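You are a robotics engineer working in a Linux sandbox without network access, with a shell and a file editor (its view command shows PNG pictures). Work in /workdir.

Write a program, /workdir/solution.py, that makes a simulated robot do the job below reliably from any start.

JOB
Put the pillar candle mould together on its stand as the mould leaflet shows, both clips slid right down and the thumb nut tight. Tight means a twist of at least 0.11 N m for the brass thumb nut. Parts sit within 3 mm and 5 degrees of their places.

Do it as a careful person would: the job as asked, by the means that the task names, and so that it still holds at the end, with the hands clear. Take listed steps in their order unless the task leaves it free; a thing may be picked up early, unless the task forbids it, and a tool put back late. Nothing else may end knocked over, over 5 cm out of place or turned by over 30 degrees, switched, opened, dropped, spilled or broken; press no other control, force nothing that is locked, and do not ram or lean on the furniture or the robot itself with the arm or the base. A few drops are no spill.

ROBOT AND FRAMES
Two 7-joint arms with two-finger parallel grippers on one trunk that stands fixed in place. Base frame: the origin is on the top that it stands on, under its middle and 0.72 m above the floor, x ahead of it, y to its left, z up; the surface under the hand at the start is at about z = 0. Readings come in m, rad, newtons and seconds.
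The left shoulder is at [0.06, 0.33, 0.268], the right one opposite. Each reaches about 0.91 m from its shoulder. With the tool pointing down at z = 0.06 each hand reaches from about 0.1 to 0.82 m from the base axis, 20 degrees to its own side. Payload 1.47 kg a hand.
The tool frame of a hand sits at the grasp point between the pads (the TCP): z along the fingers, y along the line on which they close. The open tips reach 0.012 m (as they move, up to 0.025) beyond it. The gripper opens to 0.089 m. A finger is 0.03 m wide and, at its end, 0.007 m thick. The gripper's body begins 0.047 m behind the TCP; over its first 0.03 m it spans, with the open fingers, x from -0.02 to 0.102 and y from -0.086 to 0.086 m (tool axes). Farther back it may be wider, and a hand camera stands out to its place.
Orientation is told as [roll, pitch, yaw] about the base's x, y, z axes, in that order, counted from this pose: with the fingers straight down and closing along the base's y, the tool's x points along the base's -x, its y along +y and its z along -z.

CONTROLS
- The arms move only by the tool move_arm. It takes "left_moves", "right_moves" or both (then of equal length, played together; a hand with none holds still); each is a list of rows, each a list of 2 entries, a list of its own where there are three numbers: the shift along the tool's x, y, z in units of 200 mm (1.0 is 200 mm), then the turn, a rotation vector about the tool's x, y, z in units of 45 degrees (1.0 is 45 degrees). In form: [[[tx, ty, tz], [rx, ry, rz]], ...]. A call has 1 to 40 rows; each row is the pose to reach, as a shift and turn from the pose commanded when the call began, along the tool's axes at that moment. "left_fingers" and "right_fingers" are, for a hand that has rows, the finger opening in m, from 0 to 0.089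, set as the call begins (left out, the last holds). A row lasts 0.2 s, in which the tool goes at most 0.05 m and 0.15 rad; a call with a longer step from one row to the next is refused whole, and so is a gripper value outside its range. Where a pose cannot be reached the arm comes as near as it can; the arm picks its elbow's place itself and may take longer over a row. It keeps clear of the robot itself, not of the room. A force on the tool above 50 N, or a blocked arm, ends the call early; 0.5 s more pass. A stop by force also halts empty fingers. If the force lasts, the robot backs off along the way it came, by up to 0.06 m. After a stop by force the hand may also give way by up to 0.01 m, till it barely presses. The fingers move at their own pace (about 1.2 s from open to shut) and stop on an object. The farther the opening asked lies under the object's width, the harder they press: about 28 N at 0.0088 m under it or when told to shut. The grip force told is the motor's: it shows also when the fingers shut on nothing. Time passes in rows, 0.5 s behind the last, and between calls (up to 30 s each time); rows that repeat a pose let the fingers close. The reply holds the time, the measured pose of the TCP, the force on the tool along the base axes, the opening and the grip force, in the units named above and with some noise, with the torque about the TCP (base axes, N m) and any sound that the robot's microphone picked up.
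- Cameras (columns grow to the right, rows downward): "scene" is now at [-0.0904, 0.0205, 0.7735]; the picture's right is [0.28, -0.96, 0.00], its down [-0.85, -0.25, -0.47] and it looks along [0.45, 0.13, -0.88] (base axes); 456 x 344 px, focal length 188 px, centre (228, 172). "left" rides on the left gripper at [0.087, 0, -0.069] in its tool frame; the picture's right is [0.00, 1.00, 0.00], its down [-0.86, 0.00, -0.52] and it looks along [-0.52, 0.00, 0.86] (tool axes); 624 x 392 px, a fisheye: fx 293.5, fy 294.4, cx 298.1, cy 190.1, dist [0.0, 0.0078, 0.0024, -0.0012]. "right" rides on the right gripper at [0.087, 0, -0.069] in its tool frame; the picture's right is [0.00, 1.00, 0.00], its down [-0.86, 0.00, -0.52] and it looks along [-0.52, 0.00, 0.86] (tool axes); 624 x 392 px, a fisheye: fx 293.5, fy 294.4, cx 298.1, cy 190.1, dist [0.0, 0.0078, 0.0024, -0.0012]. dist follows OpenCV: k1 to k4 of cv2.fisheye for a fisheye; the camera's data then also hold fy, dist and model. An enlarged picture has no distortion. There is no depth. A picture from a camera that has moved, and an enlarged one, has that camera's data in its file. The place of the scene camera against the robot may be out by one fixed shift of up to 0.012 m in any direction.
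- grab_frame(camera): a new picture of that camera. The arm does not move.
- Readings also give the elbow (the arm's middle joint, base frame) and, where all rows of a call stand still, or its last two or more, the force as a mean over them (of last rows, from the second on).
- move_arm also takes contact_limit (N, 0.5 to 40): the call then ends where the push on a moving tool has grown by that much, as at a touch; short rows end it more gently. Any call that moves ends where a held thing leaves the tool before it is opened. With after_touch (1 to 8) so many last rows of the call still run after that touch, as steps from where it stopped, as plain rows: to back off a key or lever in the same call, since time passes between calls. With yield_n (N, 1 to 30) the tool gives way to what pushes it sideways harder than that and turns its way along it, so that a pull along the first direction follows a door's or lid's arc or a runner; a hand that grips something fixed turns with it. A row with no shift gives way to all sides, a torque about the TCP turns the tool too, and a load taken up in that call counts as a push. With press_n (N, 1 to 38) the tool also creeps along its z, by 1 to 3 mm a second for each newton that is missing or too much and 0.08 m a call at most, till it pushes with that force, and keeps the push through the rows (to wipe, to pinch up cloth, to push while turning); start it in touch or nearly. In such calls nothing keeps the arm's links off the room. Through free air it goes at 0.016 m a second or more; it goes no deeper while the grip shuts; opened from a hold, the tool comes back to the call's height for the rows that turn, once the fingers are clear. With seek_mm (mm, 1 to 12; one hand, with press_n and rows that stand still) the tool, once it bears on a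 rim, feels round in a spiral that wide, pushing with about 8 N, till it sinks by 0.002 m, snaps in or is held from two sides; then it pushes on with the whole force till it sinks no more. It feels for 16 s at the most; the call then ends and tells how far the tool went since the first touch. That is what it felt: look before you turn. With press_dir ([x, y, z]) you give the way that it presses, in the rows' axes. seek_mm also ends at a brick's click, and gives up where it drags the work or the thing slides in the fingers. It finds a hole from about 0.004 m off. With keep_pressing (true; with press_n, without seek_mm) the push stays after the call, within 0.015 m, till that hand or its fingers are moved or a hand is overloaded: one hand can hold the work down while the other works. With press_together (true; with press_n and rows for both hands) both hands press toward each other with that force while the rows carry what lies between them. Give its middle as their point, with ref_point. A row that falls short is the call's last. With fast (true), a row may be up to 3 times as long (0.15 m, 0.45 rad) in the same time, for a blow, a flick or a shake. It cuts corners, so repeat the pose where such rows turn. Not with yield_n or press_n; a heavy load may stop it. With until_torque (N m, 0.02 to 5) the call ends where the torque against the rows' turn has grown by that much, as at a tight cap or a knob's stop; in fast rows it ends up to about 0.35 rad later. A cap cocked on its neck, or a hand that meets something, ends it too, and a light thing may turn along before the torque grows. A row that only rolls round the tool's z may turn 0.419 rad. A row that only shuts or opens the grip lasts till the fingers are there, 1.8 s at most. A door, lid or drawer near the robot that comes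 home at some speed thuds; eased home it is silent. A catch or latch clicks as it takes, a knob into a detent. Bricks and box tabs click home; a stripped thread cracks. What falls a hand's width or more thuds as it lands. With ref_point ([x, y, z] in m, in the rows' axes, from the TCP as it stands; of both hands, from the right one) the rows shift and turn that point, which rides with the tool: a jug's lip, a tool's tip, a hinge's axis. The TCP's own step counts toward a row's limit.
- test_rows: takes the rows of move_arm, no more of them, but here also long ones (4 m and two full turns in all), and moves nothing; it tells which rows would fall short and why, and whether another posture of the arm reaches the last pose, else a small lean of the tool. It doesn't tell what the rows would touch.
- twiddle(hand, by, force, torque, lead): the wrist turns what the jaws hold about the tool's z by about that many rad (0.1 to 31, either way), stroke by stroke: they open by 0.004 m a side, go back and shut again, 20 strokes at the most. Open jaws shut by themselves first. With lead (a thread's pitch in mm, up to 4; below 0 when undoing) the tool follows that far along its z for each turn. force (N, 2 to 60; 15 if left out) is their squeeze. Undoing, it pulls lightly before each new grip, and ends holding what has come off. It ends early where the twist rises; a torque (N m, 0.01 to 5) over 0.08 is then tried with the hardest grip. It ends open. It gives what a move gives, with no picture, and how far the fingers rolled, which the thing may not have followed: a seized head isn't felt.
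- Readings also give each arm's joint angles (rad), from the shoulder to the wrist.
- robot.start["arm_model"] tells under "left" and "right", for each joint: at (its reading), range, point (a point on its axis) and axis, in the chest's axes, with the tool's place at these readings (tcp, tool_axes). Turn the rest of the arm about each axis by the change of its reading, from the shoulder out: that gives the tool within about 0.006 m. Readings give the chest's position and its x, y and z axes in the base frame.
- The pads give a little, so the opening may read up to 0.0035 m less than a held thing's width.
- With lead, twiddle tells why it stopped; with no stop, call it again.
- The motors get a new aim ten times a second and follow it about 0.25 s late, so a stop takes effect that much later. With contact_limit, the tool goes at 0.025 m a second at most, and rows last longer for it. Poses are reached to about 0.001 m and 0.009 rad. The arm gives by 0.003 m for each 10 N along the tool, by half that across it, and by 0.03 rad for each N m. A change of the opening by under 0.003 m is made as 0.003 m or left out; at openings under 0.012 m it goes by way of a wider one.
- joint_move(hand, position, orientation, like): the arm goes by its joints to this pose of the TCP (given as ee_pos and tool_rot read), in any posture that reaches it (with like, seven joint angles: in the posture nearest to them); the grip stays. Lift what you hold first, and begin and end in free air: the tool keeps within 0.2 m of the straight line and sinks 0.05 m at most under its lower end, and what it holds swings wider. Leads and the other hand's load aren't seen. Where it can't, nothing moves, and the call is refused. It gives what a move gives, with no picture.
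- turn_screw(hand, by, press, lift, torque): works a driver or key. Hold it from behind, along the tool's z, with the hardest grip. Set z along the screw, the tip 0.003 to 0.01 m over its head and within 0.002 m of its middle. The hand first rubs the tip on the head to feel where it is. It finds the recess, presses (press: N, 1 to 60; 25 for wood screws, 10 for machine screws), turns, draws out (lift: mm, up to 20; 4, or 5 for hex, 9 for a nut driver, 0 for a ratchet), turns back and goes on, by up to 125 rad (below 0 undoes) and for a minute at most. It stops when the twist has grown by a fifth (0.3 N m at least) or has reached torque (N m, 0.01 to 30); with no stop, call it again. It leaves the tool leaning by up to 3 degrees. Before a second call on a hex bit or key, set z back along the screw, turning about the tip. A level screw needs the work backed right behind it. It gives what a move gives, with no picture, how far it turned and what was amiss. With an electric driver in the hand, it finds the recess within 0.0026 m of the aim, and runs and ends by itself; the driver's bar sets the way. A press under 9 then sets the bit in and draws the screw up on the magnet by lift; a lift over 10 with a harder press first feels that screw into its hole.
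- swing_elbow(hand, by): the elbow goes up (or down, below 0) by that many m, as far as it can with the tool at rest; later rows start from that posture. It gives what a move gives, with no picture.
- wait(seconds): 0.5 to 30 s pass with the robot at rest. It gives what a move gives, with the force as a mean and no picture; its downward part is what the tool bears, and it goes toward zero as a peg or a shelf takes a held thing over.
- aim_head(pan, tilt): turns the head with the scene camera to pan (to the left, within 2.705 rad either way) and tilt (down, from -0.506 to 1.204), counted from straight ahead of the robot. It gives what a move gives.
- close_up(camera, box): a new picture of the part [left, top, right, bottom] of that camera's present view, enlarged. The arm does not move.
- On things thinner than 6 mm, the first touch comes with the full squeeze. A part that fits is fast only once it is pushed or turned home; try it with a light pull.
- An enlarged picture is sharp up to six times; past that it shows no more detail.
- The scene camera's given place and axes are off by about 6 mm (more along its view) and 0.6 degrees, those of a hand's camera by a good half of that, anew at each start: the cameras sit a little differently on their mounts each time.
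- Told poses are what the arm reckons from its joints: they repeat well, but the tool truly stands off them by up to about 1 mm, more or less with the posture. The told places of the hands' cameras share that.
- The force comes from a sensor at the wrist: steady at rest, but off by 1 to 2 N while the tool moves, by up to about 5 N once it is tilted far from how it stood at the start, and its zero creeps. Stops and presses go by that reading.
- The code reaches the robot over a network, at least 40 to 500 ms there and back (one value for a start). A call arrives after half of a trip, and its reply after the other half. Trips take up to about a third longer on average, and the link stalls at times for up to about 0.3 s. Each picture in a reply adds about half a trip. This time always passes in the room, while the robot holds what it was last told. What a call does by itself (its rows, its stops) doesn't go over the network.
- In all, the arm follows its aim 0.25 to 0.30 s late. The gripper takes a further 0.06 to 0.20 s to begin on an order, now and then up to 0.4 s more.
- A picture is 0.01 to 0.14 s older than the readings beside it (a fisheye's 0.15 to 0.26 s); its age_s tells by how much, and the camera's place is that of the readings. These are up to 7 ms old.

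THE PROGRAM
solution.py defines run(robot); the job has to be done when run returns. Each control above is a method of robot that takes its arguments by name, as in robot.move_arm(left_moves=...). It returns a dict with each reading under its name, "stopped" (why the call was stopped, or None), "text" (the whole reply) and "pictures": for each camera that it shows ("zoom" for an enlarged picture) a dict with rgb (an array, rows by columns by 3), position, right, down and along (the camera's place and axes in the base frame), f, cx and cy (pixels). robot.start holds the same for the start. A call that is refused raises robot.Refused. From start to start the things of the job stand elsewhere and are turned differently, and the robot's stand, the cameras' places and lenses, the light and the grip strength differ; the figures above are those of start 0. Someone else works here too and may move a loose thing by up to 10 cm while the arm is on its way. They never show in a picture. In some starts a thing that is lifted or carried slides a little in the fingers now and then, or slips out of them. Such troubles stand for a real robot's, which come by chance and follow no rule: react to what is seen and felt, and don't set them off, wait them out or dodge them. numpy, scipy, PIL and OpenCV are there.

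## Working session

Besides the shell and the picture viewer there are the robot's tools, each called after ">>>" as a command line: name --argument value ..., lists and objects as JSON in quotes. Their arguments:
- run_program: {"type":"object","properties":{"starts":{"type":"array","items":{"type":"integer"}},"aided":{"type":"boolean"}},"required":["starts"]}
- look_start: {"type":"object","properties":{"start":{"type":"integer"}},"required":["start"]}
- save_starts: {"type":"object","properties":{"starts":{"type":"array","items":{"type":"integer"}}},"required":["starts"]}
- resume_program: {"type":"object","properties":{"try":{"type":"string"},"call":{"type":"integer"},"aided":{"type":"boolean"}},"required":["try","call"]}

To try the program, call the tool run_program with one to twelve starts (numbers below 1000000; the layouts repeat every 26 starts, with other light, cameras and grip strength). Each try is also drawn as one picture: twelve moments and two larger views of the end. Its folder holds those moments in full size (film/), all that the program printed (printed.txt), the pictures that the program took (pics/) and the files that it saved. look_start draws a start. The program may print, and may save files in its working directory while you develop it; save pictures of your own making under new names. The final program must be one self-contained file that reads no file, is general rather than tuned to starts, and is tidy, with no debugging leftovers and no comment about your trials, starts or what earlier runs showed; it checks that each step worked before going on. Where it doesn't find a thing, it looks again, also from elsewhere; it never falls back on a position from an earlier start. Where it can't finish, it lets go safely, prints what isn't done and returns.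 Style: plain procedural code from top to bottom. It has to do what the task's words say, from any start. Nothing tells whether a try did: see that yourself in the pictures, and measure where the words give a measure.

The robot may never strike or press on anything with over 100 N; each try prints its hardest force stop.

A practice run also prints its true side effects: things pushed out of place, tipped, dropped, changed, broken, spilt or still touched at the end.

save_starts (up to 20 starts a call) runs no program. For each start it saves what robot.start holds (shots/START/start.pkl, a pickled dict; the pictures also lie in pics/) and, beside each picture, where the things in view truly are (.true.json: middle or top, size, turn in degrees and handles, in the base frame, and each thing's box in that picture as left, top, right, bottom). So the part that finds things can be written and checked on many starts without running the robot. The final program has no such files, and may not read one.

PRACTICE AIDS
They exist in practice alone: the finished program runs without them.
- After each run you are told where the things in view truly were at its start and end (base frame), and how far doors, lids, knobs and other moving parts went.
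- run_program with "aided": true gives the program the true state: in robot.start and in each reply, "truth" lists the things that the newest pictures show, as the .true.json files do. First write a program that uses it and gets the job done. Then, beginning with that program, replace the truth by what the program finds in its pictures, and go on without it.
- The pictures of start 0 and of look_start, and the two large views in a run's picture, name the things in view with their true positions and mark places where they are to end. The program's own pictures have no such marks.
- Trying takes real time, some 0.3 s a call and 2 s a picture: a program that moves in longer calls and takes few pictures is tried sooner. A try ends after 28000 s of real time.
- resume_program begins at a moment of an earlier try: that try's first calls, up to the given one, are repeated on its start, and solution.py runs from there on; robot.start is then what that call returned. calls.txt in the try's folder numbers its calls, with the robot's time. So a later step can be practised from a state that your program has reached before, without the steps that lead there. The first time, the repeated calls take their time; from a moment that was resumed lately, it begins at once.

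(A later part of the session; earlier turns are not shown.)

```bash
cd /workdir && cat dev/src/10_shapes* dev/src/15_parts* dev/src/20_arms*
```

```text
"""Assemble the pillar candle mould: seal, two halves, two clips, collar, centring bar, thumb nut.

Parts are found by colour in the hand cameras and measured by fitting their edges. Poses are 4 x 4
matrices in the base frame, in metres; the shapes of the parts are drawn in millimetres.
"""
from functools import cache
from itertools import product

import cv2
import numpy as np
from scipy.ndimage import distance_transform_edt
from scipy.optimize import least_squares
from scipy.spatial import cKDTree
from scipy.spatial.transform import Rotation

MM = 0.001
DEG = np.pi / 180
X, Y, Z = np.eye(3)


# ---------------------------------------------------------------- poses

def frame(position=(0, 0, 0), turn=(0, 0, 0)):
    pose = np.eye(4)
    pose[:3, :3] = cv2.Rodrigues(np.array(turn, float))[0]
    pose[:3, 3] = position
    return pose


def turned(turn):
    return frame(turn=turn)


def raised(pose, height):
    return frame(height * Z) @ pose


def inverse(pose):
    return np.linalg.inv(pose)


def carry(pose, points):
    """The points, given in the pose's frame, in the frame that the pose is given in."""
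    return np.asarray(points) @ pose[:3, :3].T + pose[:3, 3]


def turn_of(pose):
    return Rotation.from_matrix(pose[:3, :3]).as_rotvec()


def twist_of(pose):
    return np.r_[pose[:3, 3], turn_of(pose)]


def apart(pose, other):
    """The distance and the angle between two poses."""
    step = twist_of(inverse(pose) @ other)
    return np.array([norm(step[:3]), norm(step[3:])])


def alike(poses, pose, tolerance):
    return (abs(poses - pose) * [1, 1, 1, 5]).max(axis=(-1, -2)) < tolerance


def nudged(pose, twist):
    return pose @ frame(twist[:3], twist[3:])


def norm(vectors):
    return np.linalg.norm(vectors, axis=-1)


def unit(vectors):
    return vectors / np.maximum(norm(vectors), 1e-12)[..., None]


def angle_between(a, b):
    return np.arccos(np.clip(unit(a) @ unit(b), -1, 1))


def wrapped(angle):
    return (angle + np.pi) % (2 * np.pi) - np.pi


def heading(vector):
    return np.arctan2(vector[1], vector[0])


def spun_like(pose, other):
    """The pose, turned about its own z to lie nearest to the other one."""
    step = inverse(pose) @ other
    return pose @ turned(np.arctan2(step[1, 0] - step[0, 1], step[0, 0] + step[1, 1]) * Z)


def first(pair):
    return pair[0]


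def expect(condition, trouble):
    if not condition:
        raise RuntimeError(trouble)


# ---------------------------------------------------------------- shapes of the parts

def loft(sections, ring=False):
    """A solid through like cross-sections, as vertices and triangles; open ends are capped in strips."""
    sections = np.array(sections, float) * MM
    count, n = sections.shape[:2]
    quads = [[i * n + j, i * n + (j + 1) % n, (i + 1) % count * n + (j + 1) % n, (i + 1) % count * n + j]
             for i in range(count if ring else count - 1) for j in range(n)]
    if not ring:
        cap = np.array([[j, j + 1, n - 2 - j, n - 1 - j] for j in range(n // 2 - 1)])
        quads += list(cap[:, ::-1]) + list(cap + (count - 1) * n)
    quads = np.array(quads)
    vertices, faces = sections.reshape(-1, 3), np.vstack([quads[:, [0, 1, 2]], quads[:, [0, 2, 3]]])
    return vertices, faces if np.linalg.det(vertices[faces]).sum() > 0 else faces[:, ::-1]


def lathe(profile, sides=40):
    angles = np.arange(sides) * 2 * np.pi / sides
    return loft([[(r * np.cos(a), r * np.sin(a), z) for r, z in profile] for a in angles], ring=True)


def extrude(*levels):
    return loft([[(x, y, z) for x, y in outline] for z, outline in levels])


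def block(x0, x1, y0, y1, z0, z1):
    outline = [(x0, y0), (x1, y0), (x1, y1), (x0, y1)]
    return extrude((z0, outline), (z1, outline))


def skin(triangles):
    """Points scattered over the triangles, about three to the square millimetre."""
    chance = np.random.default_rng(0)
    areas = norm(np.cross(triangles[:, 1] - triangles[:, 0], triangles[:, 2] - triangles[:, 0])) / 2
    owners = chance.choice(len(areas), int(3 * areas.sum() / MM ** 2), p=areas / areas.sum())
    return (chance.dirichlet([1, 1, 1], len(owners))[:, :, None] * triangles[owners]).sum(1)


def thinned(points, spacing):
    return points[np.unique(np.rint(points / spacing) @ [1, 1e3, 1e6], return_index=True)[1]]


def shape(solids, rounded=(), spacing=2.5 * MM):
    """A part's surface, and points along its edges with their direction and both face normals."""
    samples, chance = [], np.random.default_rng(0)
    for vertices, faces in solids:
        corners = vertices[faces]
        normals = unit(np.cross(corners[:, 1] - corners[:, 0], corners[:, 2] - corners[:, 0]))
        owner = {(f[k], f[(k + 1) % 3]): n for f, n in zip(faces, normals) for k in range(3)}
        for (a, b), normal in owner.items():
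            run = vertices[b] - vertices[a]
            if a < b and abs(normal @ owner[b, a]) < 0.9995 and norm(run) > chance.uniform(0.1 * MM, 0.6 * spacing):
                count = max(1, round(norm(run) / spacing))
                samples += [(vertices[a] + run * (k + 0.5) / count, unit(run), normal, owner[b, a])
                            for k in range(count)]
    points, runs, left, right = np.array(samples).transpose(1, 0, 2)
    triangles = np.vstack([vertices[faces] for vertices, faces in [*solids, *rounded]])
    surface = thinned(skin(triangles), MM)
    return dict(points=points, runs=runs, normals=(left, right), sharp=(left * right).sum(1) < 0.9,
                middle=(points.min(0) + points.max(0)) / 2, triangles=triangles, surface=surface,
                sparse=thinned(surface, 3 * MM), corners=thinned(triangles.reshape(-1, 3), MM))


def stand_solids():
    """Origin on the bench under the rod, x along the line of the flanges."""
    ring = [(28.5, 14), (28.5, 19), (30.5, 22), (35, 22), (35, 19), (35, 14)]
    guide = [(6, 14), (6, 19), (8, 22), (14, 22), (14, 19), (14, 14)]
    solids = [lathe([(0.01, 14), (2.5, 14), (2.5, 130.8), (1.5, 132), (0.01, 132)], 24)]
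    for side in (1, -1):
        solids.append(loft([[(r * np.cos(a), side * r * np.sin(a), z) for r, z in ring]
                            for a in np.linspace(22, 158, 19) * DEG]))
        solids += [loft([[(end * x, side * y, z) for y, z in guide] for x in (31, 45)]) for end in (1, -1)]
    return solids


def half_solid():
    """Origin at the foot of the mould's axis, y toward the round back. The beads taper at the top."""
    outer = [(27.9 * np.cos(a), 27.9 * np.sin(a)) for a in np.linspace(0.1077, np.pi - 0.1077, 25)]
    inner = [(24.85 * np.cos(a), 24.85 * np.sin(a)) for a in np.linspace(np.pi - 0.008, 0.008, 25)]
    levels = [(z, [(40, bead), (36, bead), (36, 3), *outer, (-36, 3), (-36, bead), (-40, bead),
                   (-40, 0.2), (-37, 0.2), (-36, 0.2), *inner, (36, 0.2), (37, 0.2), (40, 0.2)])
              for z, bead in ((0, 5.5), (74, 5.5), (80, 3.05))]
    return extrude(*levels)


def clip_solid():
    """Origin under the middle, the closed back toward x. The slot flares at both ends."""
    levels = []
    for z, flare in ((0, 1.2), (2, 0), (68, 0), (70, 1.2)):
        jaw = [(2.8, 6.1 + flare), (-2.4, 6.1 + flare), (-2.4, 3.7 + flare), (-5.9, 3.7 + flare), (-5.9, 9.5),
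               (5.8, 9.5)]
        outline = jaw + [(x, -y) for x, y in jaw[::-1]]
        levels.append((z, outline[3:] + outline[:3]))
    return extrude(*levels)


def drilled(length, width, profile):
    """A block with a hole down its middle; the profile gives the hole's radius from the top down."""
    rim = [(length / 2, y * width / 2) for y in (-1, -0.5, 0, 0.5)]
    rim += [(length / 2, width / 2)] + [(x * width / 2, width / 2) for x in (0.5, 0, -0.5)]
    rim += [(-x, -y) for x, y in rim]
    angles = (np.arange(16) - 2) * np.pi / 8
    return loft([[(x, y, 0), (x, y, profile[0][1])] + [(r * np.cos(a), r * np.sin(a), z) for r, z in profile]
                 for (x, y), a in zip(rim, angles)], ring=True)


def telltale(solid, flip):
    """A finely sampled shape with only those edges that tell a part from the same part upside down."""
    model = shape([solid], spacing=0.6 * MM)
    differs = cKDTree(carry(flip, model["points"])).query(model["points"])[0] > 0.8 * MM
    model.update({key: model[key][differs] for key in ("points", "runs", "sharp")},
                 normals=[normal[differs] for normal in model["normals"]])
    return model


BAR = drilled(76, 16, [(2.95, 10), (2.95, 1.4), (4.35, 0)])
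SHAPES = {
    "stand": shape(stand_solids(), rounded=[block(-70, 70, -55, 55, 0, 14)]),
    "seal": shape([lathe([(4.5, 0), (24.4, 0), (24.4, 9), (21.5, 12), (2.95, 12), (2.95, 2)])]),
    "half": shape([half_solid()]),
    "clip": shape([clip_solid()]),
    "collar": shape([lathe([(20.5, 0), (22.5, 0), (24.3, 7), (29.5, 7), (29.5, 25), (26.9, 25)])]),
    "bar": shape([BAR]),
    "nut": shape([lathe([(2.8, 0), (12, 0), (13, 1), (13, 11), (12, 12), (2.8, 12)], 32)]),
    "socket": shape([drilled(40, 40, [(13, 18), (12, 17), (12, 0)])]),
    "arm base": shape([lathe([(0.01, 0), (64, 0), (64, 9), (48, 9), (48, 200), (0.01, 200)], 16)]),
}
ROUND = ("seal", "collar", "nut")

# The half turns that leave a part looking the same, or nearly so.
FLIPS = {"half": frame((0, 0, 0.08), np.pi * Y), "bar": frame((0, 0, 0.01), np.pi * X),
         "clip": frame((0, 0, 0.07), np.pi * X), "nut": frame((0, 0, 0.012), np.pi * X)}
TELLTALES = {"half": telltale(half_solid(), FLIPS["half"]), "bar": telltale(BAR, FLIPS["bar"])}

# The ways in which a thing can rest, as quarter turns from upright.
RESTS = {"stand": [0 * X], "seal": [0 * X, X, 2 * X], "half": [0 * X, -X, X], "clip": [0 * X, X, Y, -Y],
         "collar": [0 * X, X, 2 * X], "bar": [0 * X, X], "nut": [0 * X, X]}

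# Where the parts belong, in the stand's frame and in the leaflet's order.
SEATS = {
    "seal": [frame((0, 0, 0.014))],
    "half": [turned(a * Z) @ frame((0, 0, 0.014)) for a in (0, np.pi)],
    "clip": [turned(a * Z) @ frame((0.0378, 0, 0.022)) for a in (0, np.pi)],
    "collar": [frame((0, 0, 0.087))],
    "bar": [frame((0, 0, 0.112))],
    "nut": [frame((0, 0, 0.122))],
}
ROD_TIP = 0.132


def resting(kind, quarters):
    """The pose of a thing that rests in this way with its middle over the origin."""
    pose = turned(quarters * np.pi / 2)
    middle = carry(pose, SHAPES[kind]["middle"])
    return frame((-middle[0], -middle[1], -carry(pose, SHAPES[kind]["corners"])[:, 2].min())) @ pose


def points_of(thing, which="sparse"):
    return carry(thing["pose"], SHAPES[thing["kind"]][which])
# ---------------------------------------------------------------- arms

HANDS = ("left", "right")
SIDE = {"left": 1, "right": -1}
POINTING_DOWN = np.diag([-1.0, 1, -1, 1])
UPPER_ARM, FOREARM = 0.298, 0.351
WIDE = 0.089
OVERHEAD = 0.33
ARM_GIVE = np.array([0.15, 0.15, 0.3]) * MM


def note(cell, reply, pressing=None):
    """Keep a reply's readings, and follow them with the commanded poses where a hand was stopped or crept on."""
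    cell["reading"] = reply
    for hand in HANDS:
        now = tool_pose(cell, hand)
        aim = cell["aim"].setdefault(hand, now)
        unloaded = carry(now, -ARM_GIVE * (force(cell, hand) @ now[:3, :3]))
        if hand == pressing or norm(aim[:3, 3] - [now[:3, 3], unloaded]).min() > 1.5 * MM:
            aim[:3, 3] = unloaded if norm(force(cell, hand)) > 3 else now[:3, 3]
        if apart(aim, now)[1] > 0.02:
            aim[:3, :3] = now[:3, :3]
    return reply


def tool_pose(cell, hand):
    turn = Rotation.from_euler("xyz", cell["reading"][hand + "_tool_rot"]).as_rotvec()
    return frame(cell["reading"][hand + "_ee_pos"], turn) @ POINTING_DOWN


def opening(cell, hand):
    return cell["reading"][hand + "_opening"]


def force(cell, hand):
    return np.array(cell["reading"][hand + "_contact_force"])


def shoulder(cell, hand):
    start = cell["robot"].start
    return np.array(start["arm_model"][hand]["point"][0]) + start["chest position"]


def nearest_hand(cell, point):
    return min(cell["hands"], key=lambda hand: norm(point - shoulder(cell, hand)))


def tip_reach(gap):
    """How far the finger tips lie beyond the TCP at this opening: the fingers swing on 55 mm links."""
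    return np.sqrt(0.055 ** 2 - (gap / 2 - 0.009) ** 2) - 0.030


def hand_boxes(gap):
    """Lower and upper corners, in the tool frame, of boxes round the hand. The pads come first."""
    side, tip = gap / 2 / MM, tip_reach(gap) / MM
    finger = [(-16, side, tip - 38, 16, side + 7, tip), (-8, side, tip - 42, 8, side + 13, tip - 9),
              (-15, side + 2, tip - 47, 15, side + 17, tip - 39), (-15, side + 2, tip - 53, 15, side + 23, tip - 47),
              (-15, side / 2 + 4, -90, 15, side + 34, tip - 53), (-7, side, -90, 7, 0.8 * side + 53, tip - 59)]
    boxes = [box for x0, y0, z0, x1, y1, z1 in finger
             for box in ((x0, y0, z0, x1, y1, z1), (x0, -y1, z0, x1, -y0, z1))]
    boxes += [(-23, -52, -70, 31, 52, -47), (-29, -52, -100, 34, 52, -70), (-40, -52, -300, 40, 52, -100),
              (-58, -19, -126, -29, 19, -82), (75, -14, -101, 112, 14, -66), (34, -7, -128, 60, 7, -103),
              (60, -7, -115, 88, 7, -90)]
    return np.array(boxes).reshape(-1, 2, 3) * MM


def between(start, end, length=0.04, angle=0.13):
    """Poses from after start up to end, in steps no longer than this."""
    step = twist_of(inverse(start) @ end)
    count = int(max(1, np.ceil(norm(step[:3]) / length), np.ceil(norm(step[3:]) / angle)))
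    return [nudged(start, step * k / count) for k in range(1, count + 1)]


def rows_for(cell, hand, poses):
    steps = [twist_of(inverse(cell["aim"][hand]) @ pose) for pose in poses]
    return [[(step[:3] / 0.2).tolist(), (step[3:] / (45 * DEG)).tolist()] for step in steps]


def send(cell, hand, poses, fingers=None, **options):
    """One call of move_arm, with a row for each pose."""
    options[hand + "_moves"] = rows_for(cell, hand, poses)
    if fingers is not None:
        options[hand + "_fingers"] = float(np.clip(fingers, 0, WIDE))
    reply = cell["robot"].move_arm(**options)
    cell["aim"][hand] = poses[-1].copy()
    return note(cell, reply, hand if "press_n" in options else None)


def move(cell, hand, waypoints, length=0.04, **options):
    """Go through the waypoints; True if the hand got to the last one."""
    starts = [cell["aim"][hand]] + waypoints[:-1]
    poses = [pose for start, end in zip(starts, waypoints) for pose in between(start, end, length)]
    poses.append(waypoints[-1])
    while poses:
        turns = [norm(turn_of(inverse(cell["aim"][hand]) @ pose)) for pose in poses[:40]]
        count = next((k for k, turn in enumerate(turns) if turn > 2.9), len(turns))
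        if send(cell, hand, poses[:count], **options)["stopped"]:
            return False
        poses = poses[count:]
    return all(apart(waypoints[-1], tool_pose(cell, hand)) < [4 * MM, 2 * DEG])


def set_fingers(cell, hand, gap):
    way = abs(gap - opening(cell, hand))
    if way > MM:
        send(cell, hand, [cell["aim"][hand]] * (3 + int(way / 0.014)), gap)


def press_down(cell, hand, newtons, rows=8):
    """Push straight down with this force."""
    aim = cell["aim"][hand]
    send(cell, hand, [aim] * rows, press_n=float(newtons), press_dir=(-aim[2, :3]).tolist())


def relax(cell, hand):
    """Command the hand to where it is, which takes the load off it."""
    send(cell, hand, [tool_pose(cell, hand)] * 2)


def in_reach(cell, hand, waypoints):
    try:
        reply = cell["robot"].test_rows(**{hand + "_moves": rows_for(cell, hand, waypoints)})
    except cell["robot"].Refused:
        return False
    return "fall short" not in reply["text"]


def strain(cell, hand, poses):
    """How awkward these tool poses are for the arm with its elbow up; infinite where it can't take them."""
    along = poses[..., :3, 2]
    wrist = flange = poses[..., :3, 3] - 0.247 * along - shoulder(cell, hand)
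    for _ in range(4):
        span = norm(wrist)
        dip = np.arccos(np.clip((FOREARM ** 2 + span ** 2 - UPPER_ARM ** 2) / (2 * FOREARM * span), -0.1, 1))
        dip = np.minimum(dip - np.arcsin(wrist[..., 2] / span), 80 * DEG)[..., None]
        forearm = unit(wrist * [1, 1, 0]) * np.cos(dip) - Z * np.sin(dip)
        outward = forearm - (forearm * along).sum(-1, keepdims=True) * along
        wrist = flange - 0.076 * unit(outward)
    roll = np.arccos(np.clip((unit(outward) * poses[..., :3, 0]).sum(-1), -1, 1))
    tilt = np.arccos(np.clip(-along[..., 2], -1, 1))
    cost = (tilt / (45 * DEG)) ** 2 + (roll / 2.3) ** 4 + 20 * np.maximum(0, np.abs(span - 0.34) - 0.18)
    cost = cost + 4 * np.maximum(0, 0.45 - norm(outward))
    return np.where((tilt < 65 * DEG) & (roll < 2.8) & (span > 0.107) & (span < 0.63), cost, np.inf)


def arm_terms(cell, hand, pose):
    """A pose as seen from the shoulder: bearing, distance, height, lean (2) and roll from camera-outward."""
    offset = pose[:3, 3] - shoulder(cell, hand)
    local = turned(-heading(offset) * Z) @ pose
    lean = unit(np.cross(-Z, local[:3, 2])) * angle_between(-Z, local[:3, 2])
    roll = -heading((turned(-lean) @ local)[:3, 0])
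    return np.array([heading(offset), norm(offset[:2]), pose[2, 3], lean[0], lean[1], roll])


def arm_pose(cell, hand, terms):
    bearing, distance, height, lean_x, lean_y, roll = terms
    pivot = frame(shoulder(cell, hand) * [1, 1, 0], bearing * Z)
    return pivot @ frame((distance, 0, height), (lean_x, lean_y, 0)) @ turned(np.pi * X) @ turned(roll * Z)


def wrist_roll(cell, hand):
    """The hand's present roll, counted through as the last joint counts it."""
    joint = -SIDE[hand] * cell["reading"][hand + "_joint angles"][6]
    return joint + wrapped(arm_terms(cell, hand, cell["aim"][hand])[5] - joint)


def swing(cell, hand, start, roll, goal):
    """Poses from start to goal that go round the shoulder, and the roll at their end."""
    here, there = arm_terms(cell, hand, start), arm_terms(cell, hand, goal)
    here[5] = roll
    if abs(wrapped(there[5] - roll)) < 0.5:
        there[5] = roll + wrapped(there[5] - roll)
    count = int(np.max(np.abs(there - here) / [0.13, 0.05, 0.1, 0.2, 0.2, 0.35])) + 1
    bulge = np.clip(0.27 - (here[1] + there[1]) / 2, 0, 0.03 * norm((there - here)[[0, 3, 4, 5]]))
    poses = []
    for share in np.linspace(0, 1, count + 1):
        terms = here + share * (there - here)
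        terms[1] += bulge * np.sin(share * np.pi)
        poses.append(arm_pose(cell, hand, terms))
    return poses, there[5]


def swing_over(cell, hand, goal, height):
    """Take the empty hand to the goal, keeping to this height on the way."""
    poses = swing(cell, hand, cell["aim"][hand], wrist_roll(cell, hand), goal)[0]
    return move(cell, hand, [raised(pose, max(0, height - pose[2, 3])) for pose in poses] + [goal])


def lookout(cell, hand, bearing, distance=0.27):
    """A pose above everything from which the camera looks down; the bearing counts outward, in degrees."""
    return arm_pose(cell, hand, (SIDE[hand] * bearing * DEG, distance, OVERHEAD, 0, -15 * DEG, 0))


def park(cell, hand, bearing=20):
    """Lift the empty hand above everything, bring the arm back to its side, elbow up, and open the fingers."""
    home = lookout(cell, hand, bearing)
    arrived = all(apart(home, tool_pose(cell, hand)) < 0.02) or swing_over(cell, hand, home, OVERHEAD)
    if not arrived or abs(cell["reading"][hand + "_joint angles"][2]) > 0.25:
        orientation = Rotation.from_rotvec(turn_of(home @ POINTING_DOWN)).as_euler("xyz")
        note(cell, cell["robot"].joint_move(hand=hand, position=home[:3, 3].tolist(), orientation=orientation.tolist(),
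                                            like=[-bearing * DEG, -0.9, 0, 2.5, 0, 1.3, 0]))
        move(cell, hand, [home])
    set_fingers(cell, hand, WIDE)


# ---------------------------------------------------------------- hand cameras

def box_triangles(boxes):
    return np.vstack([vertices[faces] for vertices, faces in (block(*box.T.ravel() / MM) for box in boxes)])


def view_from(cell, hand, picture):
    """A picture with its camera's corrected pose, and the hand's own outline as a screen before it."""
    axes = np.array([picture["right"], picture["down"], picture["along"]]).T
    told = frame(picture["position"], Rotation.from_matrix(axes).as_rotvec())
    tool = tool_pose(cell, hand)
    boxes = hand_boxes(opening(cell, hand))[:13] + np.array([[-1], [1]]) * MM
    return dict(rgb=picture["rgb"], told=told, pose=told @ cell["mount"][hand],
                focal=np.array([picture["f"], picture.get("fy", picture["f"])]),
                centre=np.array([picture["cx"], picture["cy"]]) - 0.5,
                fisheye=picture.get("model") == "fisheye", dist=np.array(picture.get("dist", [0])),
                screens=carry(tool, box_triangles(boxes)))


def wide_view(cell, hand):
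    return view_from(cell, hand, cell["robot"].grab_frame(camera=hand)["pictures"][hand])


def present_view(cell, hand):
    """How the camera stands now, without taking a picture."""
    view = view_from(cell, hand, cell["lens"][hand])
    return dict(view, pose=tool_pose(cell, hand) @ cell["camera"][hand] @ cell["mount"][hand])


def close_view(cell, hand, points, margin=8 * MM):
    """An enlarged picture of these points, with its edges."""
    wide = present_view(cell, hand)
    pixels = np.clip(project(wide, points), 0, wide["rgb"].shape[1::-1])
    half = np.ptp(pixels, axis=0) / 2 + margin / pixel_size(wide, points.mean(0))
    half = np.maximum(half, 50 * half / half.max())
    middle = (pixels.min(0) + pixels.max(0)) / 2
    box = np.clip([middle - half, middle + half], 0, wide["rgb"].shape[1::-1])
    view = view_from(cell, hand, cell["robot"].close_up(camera=hand, box=box.astype(int).ravel().tolist())["pictures"]["zoom"])
    find_edges(view)
    return view


def new_cell(robot):
    """All that the program knows about the robot and the bench."""
    cell = dict(robot=robot, hands=HANDS, aim={}, mount={hand: np.eye(4) for hand in HANDS}, camera={}, lens={},
                things=[], held=None, focus=None, failures=[], ready=False, ground=new_ground())
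    cell["last hand"] = "right"
    note(cell, robot.start)
    for hand in HANDS:
        cell["lens"][hand] = robot.start["pictures"][hand]
        cell["camera"][hand] = inverse(tool_pose(cell, hand)) @ view_from(cell, hand, cell["lens"][hand])["told"]
        cell["things"].append(new_thing("arm base", frame(shoulder(cell, hand) * [1, 1, 0])))
    return cell
```

```bash
cd /workdir && cat dev/src/30_edges* dev/src/40_seeing*
```

```text
# ---------------------------------------------------------------- measuring a part by its edges

def project(view, points):
    local = (points - view["pose"][:3, 3]) @ view["pose"][:3, :3]
    if view["fisheye"]:
        off_axis = np.maximum(norm(local[..., :2]), 1e-9)
        angle = np.arctan2(off_axis, local[..., 2])
        scale = angle * (1 + angle ** 2 * np.polyval(view["dist"][::-1], angle ** 2)) / off_axis
    else:
        scale = 1 / np.maximum(local[..., 2], 0.01)
    return local[..., :2] * scale[..., None] * view["focal"] + view["centre"]


def sample(image, pixels):
    flat = np.float32(pixels).reshape(-1, 2)
    rows = -(-len(flat) // 1000)
    grid = np.resize(flat, (rows, 1000, 2))
    values = cv2.remap(image, grid, None, cv2.INTER_LINEAR, borderMode=cv2.BORDER_REPLICATE)
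    return values.reshape(-1, *image.shape[2:])[:len(flat)].reshape(*pixels.shape[:-1], *image.shape[2:])


def in_picture(view, pixels, border=3):
    size = np.array(view["rgb"].shape[1::-1])
    return np.all((pixels > border) & (pixels < size - 1 - border), axis=-1)


def find_edges(view):
    """Add the picture's colour edges to the view, and for 12 directions a map of the nearest one."""
    smooth = cv2.GaussianBlur(np.sqrt(np.float32(view["rgb"]) + 20), (0, 0), 1.2)
    gx, gy = cv2.Scharr(smooth, -1, 1, 0) / 32, cv2.Scharr(smooth, -1, 0, 1) / 32
    xx, yy, xy = (gx * gx).sum(2), (gy * gy).sum(2), (gx * gy).sum(2)
    strength = np.sqrt((xx + yy + np.hypot(xx - yy, 2 * xy)) / 2)
    rows, columns = np.nonzero(strength > max(0.06, 3.5 * np.percentile(strength, 40)))
    direction = np.arctan2(2 * xy, xx - yy)[rows, columns] / 2
    normals = np.c_[np.cos(direction), np.sin(direction)]
    step = normals / np.abs(normals).max(1, keepdims=True)
    pixels, peak = np.c_[columns, rows], strength[rows, columns]
    ahead, behind = sample(strength, pixels + step), sample(strength, pixels - step)
    flanks = np.minimum(sample(strength, pixels + 2.5 * normals), sample(strength, pixels - 2.5 * normals))
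    crest = (peak > ahead) & (peak >= behind) & (flanks < 0.6 * peak)
    shift = (ahead - behind)[crest] / (2 * (2 * peak - ahead - behind)[crest])
    pixels, direction = pixels[crest], direction[crest]
    view["edge_points"] = np.vstack([[-1e4, -1e4], pixels + step[crest] * shift[:, None]])
    view["edge_normals"] = np.vstack([[1, 0], normals[crest]])
    view["edge_strength"] = np.r_[0, peak[crest]]
    gaps, nearest = [], []
    for k in range(12):
        chosen = np.flatnonzero(np.abs(np.sin(direction - k * np.pi / 12)) < np.sin(18 * DEG))
        blank = np.ones(strength.shape, np.uint8)
        blank[pixels[chosen, 1], pixels[chosen, 0]] = 0
        gap, label = cv2.distanceTransformWithLabels(blank, cv2.DIST_L2, 5, labelType=cv2.DIST_LABEL_PIXEL)
        gap[[0, -1]] = gap[:, [0, -1]] = 1e3
        gaps.append(np.minimum(gap, 1e3))
        nearest.append(np.int32(np.r_[0, chosen + 1])[label])
    view["gaps"], view["nearest"] = np.array(gaps), np.array(nearest)


def edge_index(view, points, runs):
    """Where model edge points fall in the edge maps, with their pixels and their normals in the picture."""
    pixels = project(view, points)
    along = unit(project(view, points + runs * 1e-4) - pixels)
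    normals = along[..., ::-1] * [1, -1]
    bins = np.rint(np.arctan2(normals[..., 1], normals[..., 0]) * 12 / np.pi).astype(int) % 12
    cell = np.rint(np.clip(pixels, 0, np.array(view["rgb"].shape[1::-1]) - 1)).astype(int)
    return (bins, cell[..., 1], cell[..., 0]), pixels, normals


def hidden(eye, points, triangles):
    corners = triangles - eye
    corners = corners[np.linalg.det(corners) < -1e-13]
    weights = np.float32(np.linalg.inv(corners).transpose(2, 0, 1)) @ np.float32(points - eye).T
    return ((weights.min(0) > 0) & (weights.sum(0) > 1.003)).any(0)


def outline(model, pose, view):
    """The edge points of the model, and their directions, that this view shows."""
    eye = carry(inverse(pose), view["pose"][:3, 3])
    left, right = ((normal * unit(eye - model["points"])).sum(1) for normal in model["normals"])
    crease = model["sharp"] & (np.minimum(left, right) > 0.06)
    chosen = np.flatnonzero(crease | (left * right < 0))
    points = model["points"][chosen]
    screens = np.vstack([model["triangles"], carry(inverse(pose), view["screens"])])
    chosen = chosen[~hidden(eye, points, screens) & in_picture(view, project(view, carry(pose, points)))]
    return model["points"][chosen], model["runs"][chosen]


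def pixel_size(view, point):
    return norm(point - view["pose"][:3, 3]) / view["focal"][0]


def mismatch(view, poses, points, runs, reach):
    """For each pose, the mean gap between model and picture edges, as a share of the reach in pixels."""
    turns = poses[:, :3, :3].transpose(0, 2, 1)
    index = edge_index(view, points @ turns + poses[:, None, :3, 3], runs @ turns)[0]
    return np.minimum(view["gaps"][index] / reach, 1).mean(1)


def jiggle(model, pose, view, shift, turn, seed=0):
    """The best match among random poses that lie ever closer round the best one so far."""
    chance = np.random.default_rng(seed)
    size, sight = pixel_size(view, pose[:3, 3]), unit(pose[:3, 3] - view["pose"][:3, 3])
    for scale in (1, 0.7, 0.45, 0.3, 0.2):
        points, runs = outline(model, pose, view)
        if len(points) < 20:
            break
        some = chance.permutation(len(points))[:90]
        steps = chance.normal(size=(400, 6)) * scale * np.repeat([shift, turn], 3)
        steps[:, :3] += np.outer(chance.normal(size=len(steps)), 2 * scale * shift * sight)
        steps[0] = 0
        poses = np.tile(pose, (len(steps), 1, 1))
        poses[:, :3, :3] = Rotation.from_rotvec(steps[:, 3:]).as_matrix() @ pose[:3, :3]
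        poses[:, :3, 3] = carry(pose, points.mean(0)) + steps[:, :3] - poses[:, :3, :3] @ points.mean(0)
        reach = max(2.5, 1.2 * scale * shift / size)
        pose = poses[np.argmin(mismatch(view, poses, points[some], runs[some], reach))]
    return pose


def fit(model, pose, view, reach=1.0 * MM):
    """Pull the model's edges onto the picture's. Gives the share that match, evened over directions, and the pose."""
    start, size = pose, pixel_size(view, pose[:3, 3])
    prior = np.diag(np.repeat([1 / (3 * MM), 1 / (5 * DEG)], 3) ** 2)
    final = max(0.8, 0.1 * MM / size)
    for step, width in enumerate(np.r_[np.geomspace(max(reach / size, final), final, 12), [final] * 3]):
        if step % 4 == 0:
            points, runs = outline(model, pose, view)
            if len(points) < 20:
                return 0.0, start
        index, pixels, normals = edge_index(view, carry(pose, points), runs @ pose[:3, :3].T)
        nearest = view["nearest"][index]
        offsets = view["edge_points"][nearest] - pixels
        gaps = (offsets * normals).sum(1)
        misses = np.maximum(np.abs(gaps), norm(offsets) - 1.5)
        weights = np.minimum(1, view["edge_strength"][nearest] / 0.2) / (1 + (misses / width) ** 2) ** 2 / width ** 2
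        slopes = np.array([((project(view, carry(nudged(pose, small), points)) - pixels) * normals).sum(1)
                           for small in np.eye(6) * 1e-6]).T / 1e-6
        information = slopes.T @ (slopes * weights[:, None]) + prior
        pull = slopes.T @ (weights * gaps) - prior @ twist_of(inverse(start) @ pose)
        pose = nudged(pose, np.linalg.solve(information, pull))
    alike = (abs(normals @ normals.T) > np.cos(15 * DEG)).mean(1)
    return np.average(np.exp(-(misses / (2.5 * final)) ** 2), weights=1 / np.maximum(alike, 0.2)), pose


def best_fit(model, pose, view, shift, turn):
    """The best of several fits that begin round this pose."""
    best = fit(model, pose, view)
    for seed in range(8):
        if best[0] > (0.9 if seed < 2 else 0.8):
            break
        start, scale = (best[1], 0.5) if seed % 2 else (pose, 1 + seed / 4)
        best = max(best, fit(model, jiggle(model, start, view, scale * shift, scale * turn, seed), view), key=first)
    return best


def share_shown(model, pose, view):
    """How much of the edges that face the camera is in the picture and not behind something else."""
    unhindered = dict(view, screens=view["screens"][:0], focal=view["focal"] / 100, centre=np.array([50, 50]))
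    return len(outline(model, pose, view)[0]) / max(1, len(outline(model, pose, unhindered)[0]))


def search(kind, view, ray, floor, spread):
    """Fit a thing that rests in any way at about this height, within the spread of where the ray meets it."""
    model, eye, guesses = SHAPES[kind], view["pose"][:3, 3], []
    steps = np.arange(-spread, spread + MM, 3 * MM)
    shifts = np.array([(x, y, 0) for x in steps for y in steps if np.hypot(x, y) < spread + MM])
    corner = np.array(view["rgb"].shape[1::-1]) - 1
    for quarters in RESTS[kind]:
        rest = raised(resting(kind, quarters), floor)
        upright = abs(rest[2, 2]) > 0.5
        height = {"stand": 0.014, "half": 0.08 if upright else 0.02}.get(kind, carry(rest, model["middle"])[2])
        spot = (eye + ray * (height - eye[2]) / ray[2]) * [1, 1, 0]
        for yaw in range(0, 1 if kind in ROUND and upright else 180 if kind in ("stand", "bar") else 360, 10):
            pose = frame(spot, yaw * DEG * Z) @ rest
            points, runs = outline(model, pose, dict(view, screens=view["screens"][:0]))
            some = np.unique(np.rint(points / (4 * MM)) @ [1, 1e3, 1e6], return_index=True)[1]
            if len(some) < 15:
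                continue
            points = carry(pose, points[some])
            index, pixels, _ = edge_index(view, points, runs[some] @ pose[:3, :3].T)
            slopes = np.array([project(view, points + MM * axis) - pixels for axis in (X, Y, Z)]) / MM
            moved = np.rint(np.clip(pixels + np.tensordot(shifts, slopes, 1), 0, corner)).astype(int)
            gaps = view["gaps"][index[0], moved[..., 1], moved[..., 0]] * pixel_size(view, spot)
            costs = np.minimum(gaps, 5 * MM).mean(1)
            guesses.append((costs.min(), frame(shifts[costs.argmin()]) @ pose))
    fits = [fit(model, jiggle(model, pose, view, 3 * MM, 7 * DEG), view) for _, pose in sorted(guesses, key=first)[:7]]
    matched, pose = max(fits, key=lambda found: found[0] * share_shown(model, found[1], view) ** 0.4, default=(0.0, None))
    return best_fit(model, pose, view, 3 * MM, 7 * DEG) if matched > 0.25 else (matched, pose)


def edge_support(model, pose, view):
    """Above zero where the picture shows most of the model's visible edges, below where it doesn't."""
    points, runs = outline(model, pose, view)
    gaps = view["gaps"][edge_index(view, carry(pose, points), runs @ pose[:3, :3].T)[0]]
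    return np.sum((gaps < max(2.1, 0.35 * MM / pixel_size(view, pose[:3, 3]))) - 0.5)
# ---------------------------------------------------------------- finding and measuring things

COLOURS = {"stand": "grey", "seal": "red", "clip": "blue", "collar": "yellow", "nut": "yellow", "bar": "wood",
           "half": "grey", "socket": "wood", "arm base": "grey"}
PATCH_SIZES = {"stand": (100, 260), "seal": (25, 80), "clip": (10, 130), "collar": (40, 110), "nut": (14, 45),
               "bar": (35, 130), "half": (30, 190)}
GOOD_MATCH = {"stand": 0.7, "half": 0.72, "clip": 0.68}
LOOKOUTS = [(-55, 0.27), (-10, 0.27), (35, 0.27)]
MORE_LOOKOUTS = [(-32, 0.21), (12, 0.21), (62, 0.24), (25, 0.42), (-10, 0.42), (-40, 0.42), (-68, 0.3)]


def new_thing(kind, pose):
    """Sureness is the evidence so far that the part's ends are not mixed up."""
    return dict(kind=kind, pose=pose, loose=kind in SEATS, sureness=0.0, been=[], looks=0, doubted=False)


def things_of(cell, kind):
    return [thing for thing in cell["things"] if thing["kind"] == kind]


def forget(cell, thing):
    cell["things"] = [other for other in cell["things"] if other is not thing]


def missing(cell, kinds):
    return [kind for kind in COLOURS if kind in kinds and len(things_of(cell, kind)) < len(SEATS.get(kind, [0]))]


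def stand_pose(cell):
    return things_of(cell, "stand")[0]["pose"]


def screened(cell, view, skip=None):
    """The view with the known things as further screens."""
    triangles = [points_of(thing, "triangles") for thing in cell["things"]
                 if thing is not skip and in_picture(view, project(view, points_of(thing))).any()]
    return dict(view, screens=np.vstack([view["screens"], *triangles]))


def settle_ends(thing, view):
    """Weigh which way up a nearly symmetrical part is, and turn its pose over if need be."""
    kind, pose = thing["kind"], thing["pose"]
    if kind in TELLTALES:
        model = TELLTALES[kind]
        thing["sureness"] += edge_support(model, pose, view) - edge_support(model, pose @ FLIPS[kind], view)
    if kind in FLIPS and thing["sureness"] + 8 * pose[2, 2] < -1:
        thing.update(pose=pose @ FLIPS[kind], sureness=-thing["sureness"])


def measure(cell, hand, thing, shift=2 * MM, turn=2 * DEG, model=None):
    """Correct a thing's pose from a close picture. True if it is there, False if not, None if out of sight."""
    model = model or SHAPES[thing["kind"]]
    wide, points = screened(cell, present_view(cell, hand), thing), points_of(thing, "points")
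    seen = in_picture(wide, project(wide, points)) & ~hidden(wide["pose"][:3, 3], points, wide["screens"])
    if seen.mean() < (0.5 if thing["loose"] and thing is not cell["focus"] else 0.12):
        return None
    view = screened(cell, close_view(cell, hand, points[seen]), thing)
    matched, pose = best_fit(model, thing["pose"], view, shift, turn)
    if matched < 0.6 or (not cell["held"] and norm(carry(pose, model["middle"]) - points_of(thing, "middle")) > 0.015):
        return False
    thing["pose"] = spun_like(pose, thing["pose"]) if thing["kind"] in ROUND else pose
    if not cell["held"] and thing["loose"]:
        settle_ends(thing, view)
    return True


def colour_masks(view):
    """Masks of the colours that matter, judged against the bench's green so that the light drops out."""
    light = np.log(cv2.GaussianBlur(np.float32(view["rgb"]), (0, 0), 0.8) + 4)
    tints = np.dstack([light[..., 0] - light[..., 1], light[..., 2] - light[..., 1], light.max(2)])
    lit = tints[tints[..., 2] > np.percentile(tints[..., 2], 35)]
    bench = np.median(lit[lit[:, :2].max(1) <= np.percentile(lit[:, :2].max(1), 6)], axis=0)
    bench = np.median(lit[norm(lit[:, :2] - bench[:2]) < 0.07], axis=0)
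    red, blue, bright = (tints - bench).transpose(2, 0, 1)
    warm, pale = (red > 0.26) & (red < 0.6), bright - 2.5 * blue > 0.58
    return dict(bench=(np.hypot(red, blue) < 0.07) & (bright > -1.2), red=(red > 0.7) & (abs(blue) < 0.4),
                board=warm & ~pale & (blue > -0.26) & (blue < -0.03) & (bright > -1.3), blue=blue > 0.33,
                wood=warm & pale & (blue > -0.52) & (blue < -0.12), yellow=warm & (blue <= -0.52),
                grey=(abs(red - 0.17) < 0.11) & (blue > 0.03) & (blue < 0.24) & (bright > -1.15))


def known_mask(cell, view, colour=None):
    """Where the picture shows known things; only those of this colour, if one is given."""
    mask = np.zeros(view["rgb"].shape[:2], np.uint8)
    for thing in cell["things"]:
        if colour in (None, COLOURS[thing["kind"]]):
            for triangle in np.rint(project(view, points_of(thing, "triangles"))).astype(np.int32):
                cv2.fillConvexPoly(mask, triangle, 1)
    return cv2.dilate(mask, np.ones((5, 5))) > 0


def rays_through(view, pixels):
    flat = (pixels - view["centre"]) / view["focal"]
    angle = norm(flat)
    for _ in range(3):
        angle = norm(flat) / (1 + angle ** 2 * np.polyval(view["dist"][::-1], angle ** 2))
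    return np.c_[unit(flat) * np.sin(angle)[:, None], np.cos(angle)] @ view["pose"][:3, :3].T


def hand_mask(view):
    grid = np.mgrid[2:view["rgb"].shape[0]:4, 2:view["rgb"].shape[1]:4]
    eye = view["pose"][:3, 3]
    covered = hidden(eye, eye + rays_through(view, grid[::-1].reshape(2, -1).T), view["screens"])
    return cv2.resize(np.uint8(covered.reshape(grid.shape[1:])), view["rgb"].shape[1::-1]) > 0


def patches(view, mask, ground, sizes):
    """The ray, place and size of each patch of the mask that lies on the ground nearby and has such a size in mm."""
    count, labels = cv2.connectedComponents(cv2.dilate(np.uint8(mask), np.ones((3, 3))))
    eye, found = view["pose"][:3, 3], []
    for label in np.flatnonzero(np.bincount(labels[mask], minlength=count) > 40):
        middle, radius = cv2.minEnclosingCircle(np.argwhere(mask & (labels == label))[:, ::-1].astype(np.float32))
        ray = rays_through(view, np.array([middle]))[0]
        spot = eye + ray * (0.02 - eye[2]) / min(ray[2], -0.01)
        size = 2 * radius * pixel_size(view, spot)
        fringe = cv2.dilate(np.uint8(labels == label), np.ones((13, 13))) > (labels == label)
        if ray[2] < -0.72 and spot[0] > -0.03 and sizes[0] < size / MM < sizes[1] and ground[fringe].mean() > 0.15:
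            found.append((ray[2], ray, spot, size))
    return [patch[1:] for patch in sorted(found, key=first)]


def recognise(cell, hand, kind, ray, spot, size):
    """Take a close look at a patch. Gives the thing of this kind that is there, if any, and a clip's socket."""
    model = SHAPES[kind]
    span = 0.16 if kind == "stand" else norm(np.ptp(model["corners"], axis=0)[:2])
    spread = np.clip(abs(size - span) / 2 + (22 if COLOURS[kind] == "grey" else 4) * MM, 6 * MM, 48 * MM)
    radius = max(size, span) / 2 + (25 * MM if kind == "half" else 4 * MM)
    view = screened(cell, close_view(cell, hand, spot + radius * np.vstack([np.eye(3), -np.eye(3)])))
    on_plate = any(all(abs(carry(inverse(stand["pose"]), spot)[:2]) < [0.07, 0.055]) for stand in things_of(cell, "stand"))
    matched, pose = search(kind, view, ray, 18 * MM if on_plate else 3 * MM, spread)
    sockets = []
    if kind == "clip" and matched > 0.3 and abs(pose[2, 2]) > 0.95:
        pose = pose if pose[2, 2] > 0 else pose @ FLIPS[kind]
        around = dict(view, screens=np.vstack([view["screens"], carry(pose, model["triangles"])]))
        socket_matched, socket = best_fit(SHAPES["socket"], spun_like(frame(pose[:3, 3]), pose), around, 2 * MM, 3 * DEG)
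        if socket_matched > 0.5:
            sockets = [new_thing("socket", socket)]
            view["screens"] = np.vstack([view["screens"], points_of(sockets[0], "triangles")])
            matched, pose = max((best_fit(model, socket @ turned(k * 90 * DEG * Z), view, MM, 2 * DEG)
                                 for k in range(4)), key=first)
    if matched < GOOD_MATCH.get(kind, 0.78) or share_shown(model, pose, view) < 0.5:
        return []
    thing = new_thing(kind, pose)
    settle_ends(thing, view)
    return [thing] + sockets


def plausible(cell, thing, view, mask):
    """Whether a thing that was just found has its colour, rests on something, and isn't known already."""
    points = points_of(thing)
    coloured = sample(np.float32(mask), project(view, points)).mean() > (0.1 if COLOURS[thing["kind"]] == "grey" else 0.25)
    known = any(norm(points_of(other, "middle") - points_of(thing, "middle")) < 0.011 for other in cell["things"]
                if other["kind"] == thing["kind"])
    return coloured and not known and -8 * MM < points[:, 2].min() < 0.035


def look_from(cell, hand, place, kinds):
    """From this lookout, search for the missing things of these kinds and chart the bench."""
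    goal = lookout(cell, hand, *place)
    if not in_reach(cell, hand, swing(cell, hand, cell["aim"][hand], wrist_roll(cell, hand), goal)[0]):
        return
    swing_over(cell, hand, goal, OVERHEAD)
    view = wide_view(cell, hand)
    own_hand = hand_mask(view)
    masks = {colour: mask & ~own_hand for colour, mask in colour_masks(view).items()}
    for thing in cell["things"]:
        if thing["doubted"] and unit(points_of(thing, "middle") - view["pose"][:3, 3])[2] < -0.8:
            there = measure(cell, hand, thing)
            thing["doubted"] = there is None
            if there is False:
                forget(cell, thing)
    ground = masks["bench"] | masks["board"] | known_mask(cell, view)
    for kind in missing(cell, kinds):
        unexplained = masks[COLOURS[kind]] & ~known_mask(cell, view, COLOURS[kind])
        for patch in patches(view, unexplained, ground, PATCH_SIZES[kind])[:4]:
            found = recognise(cell, hand, kind, *patch) if missing(cell, [kind]) else []
            if found and plausible(cell, found[0], view, masks[COLOURS[kind]]):
                cell["things"] += found
    chart(cell["ground"], view, masks, known_mask(cell, view) & ~own_hand)


def look_around(cell, kinds, needed, places):
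    """Search from these lookouts, with the likelier hand first, until the needed kinds are all found."""
    for hand in sorted(cell["hands"], key=lambda hand: hand != cell["last hand"]):
        for place in places:
            if not needed or missing(cell, needed) or any(thing["doubted"] for thing in cell["things"]):
                look_from(cell, hand, place, kinds)
        park(cell, hand)


def calibrate(cell, hand):
    """Find how the hand's camera sits on its mount: the stand must come out the same from all sides."""
    stand, sights = things_of(cell, "stand")[0], []
    bearing, distance = arm_terms(cell, hand, stand["pose"])[:2]
    for roll, tilt, back in ((-2, 0, 0.1), (-0.7, 25, 0.2), (0.7, -20, 0.1), (2, 10, 0.14)):
        for lean in (0, 15, 30):
            goal = arm_pose(cell, hand, (bearing, distance, 0.1, 0, lean * DEG, roll))
            goal = goal @ turned(tilt * DEG * Y) @ frame(-back * Z)
            if strain(cell, hand, goal) < 2.5 and arm_terms(cell, hand, goal)[1] > 0.17:
                swing_over(cell, hand, goal, 0.2)
                view = screened(cell, close_view(cell, hand, points_of(stand, "points"), 14 * MM), stand)
                matched, pose = best_fit(SHAPES["stand"], stand["pose"], view, 4 * MM, DEG)
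                sights += [(view["told"], inverse(view["pose"]) @ pose)] * bool(matched > 0.68)
                break
    expect(len(sights) >= 3, "the stand could not be measured")

    def misfit(values):
        place = inverse(frame(values[6:9], values[9] * Z))
        gaps = [twist_of(place @ nudged(told, values[:6]) @ seen) * [1, 1, 1, 0.2, 0.2, 0.2] for told, seen in sights]
        return np.r_[np.ravel(gaps), values[8]] / MM

    values = least_squares(misfit, np.r_[np.zeros(6), stand["pose"][:3, 3], heading(stand["pose"][:3, 0])]).x
    cell["mount"][hand], stand["pose"] = frame(values[:3], values[3:6]), frame(values[6:9], values[9] * Z)
    park(cell, hand)
```

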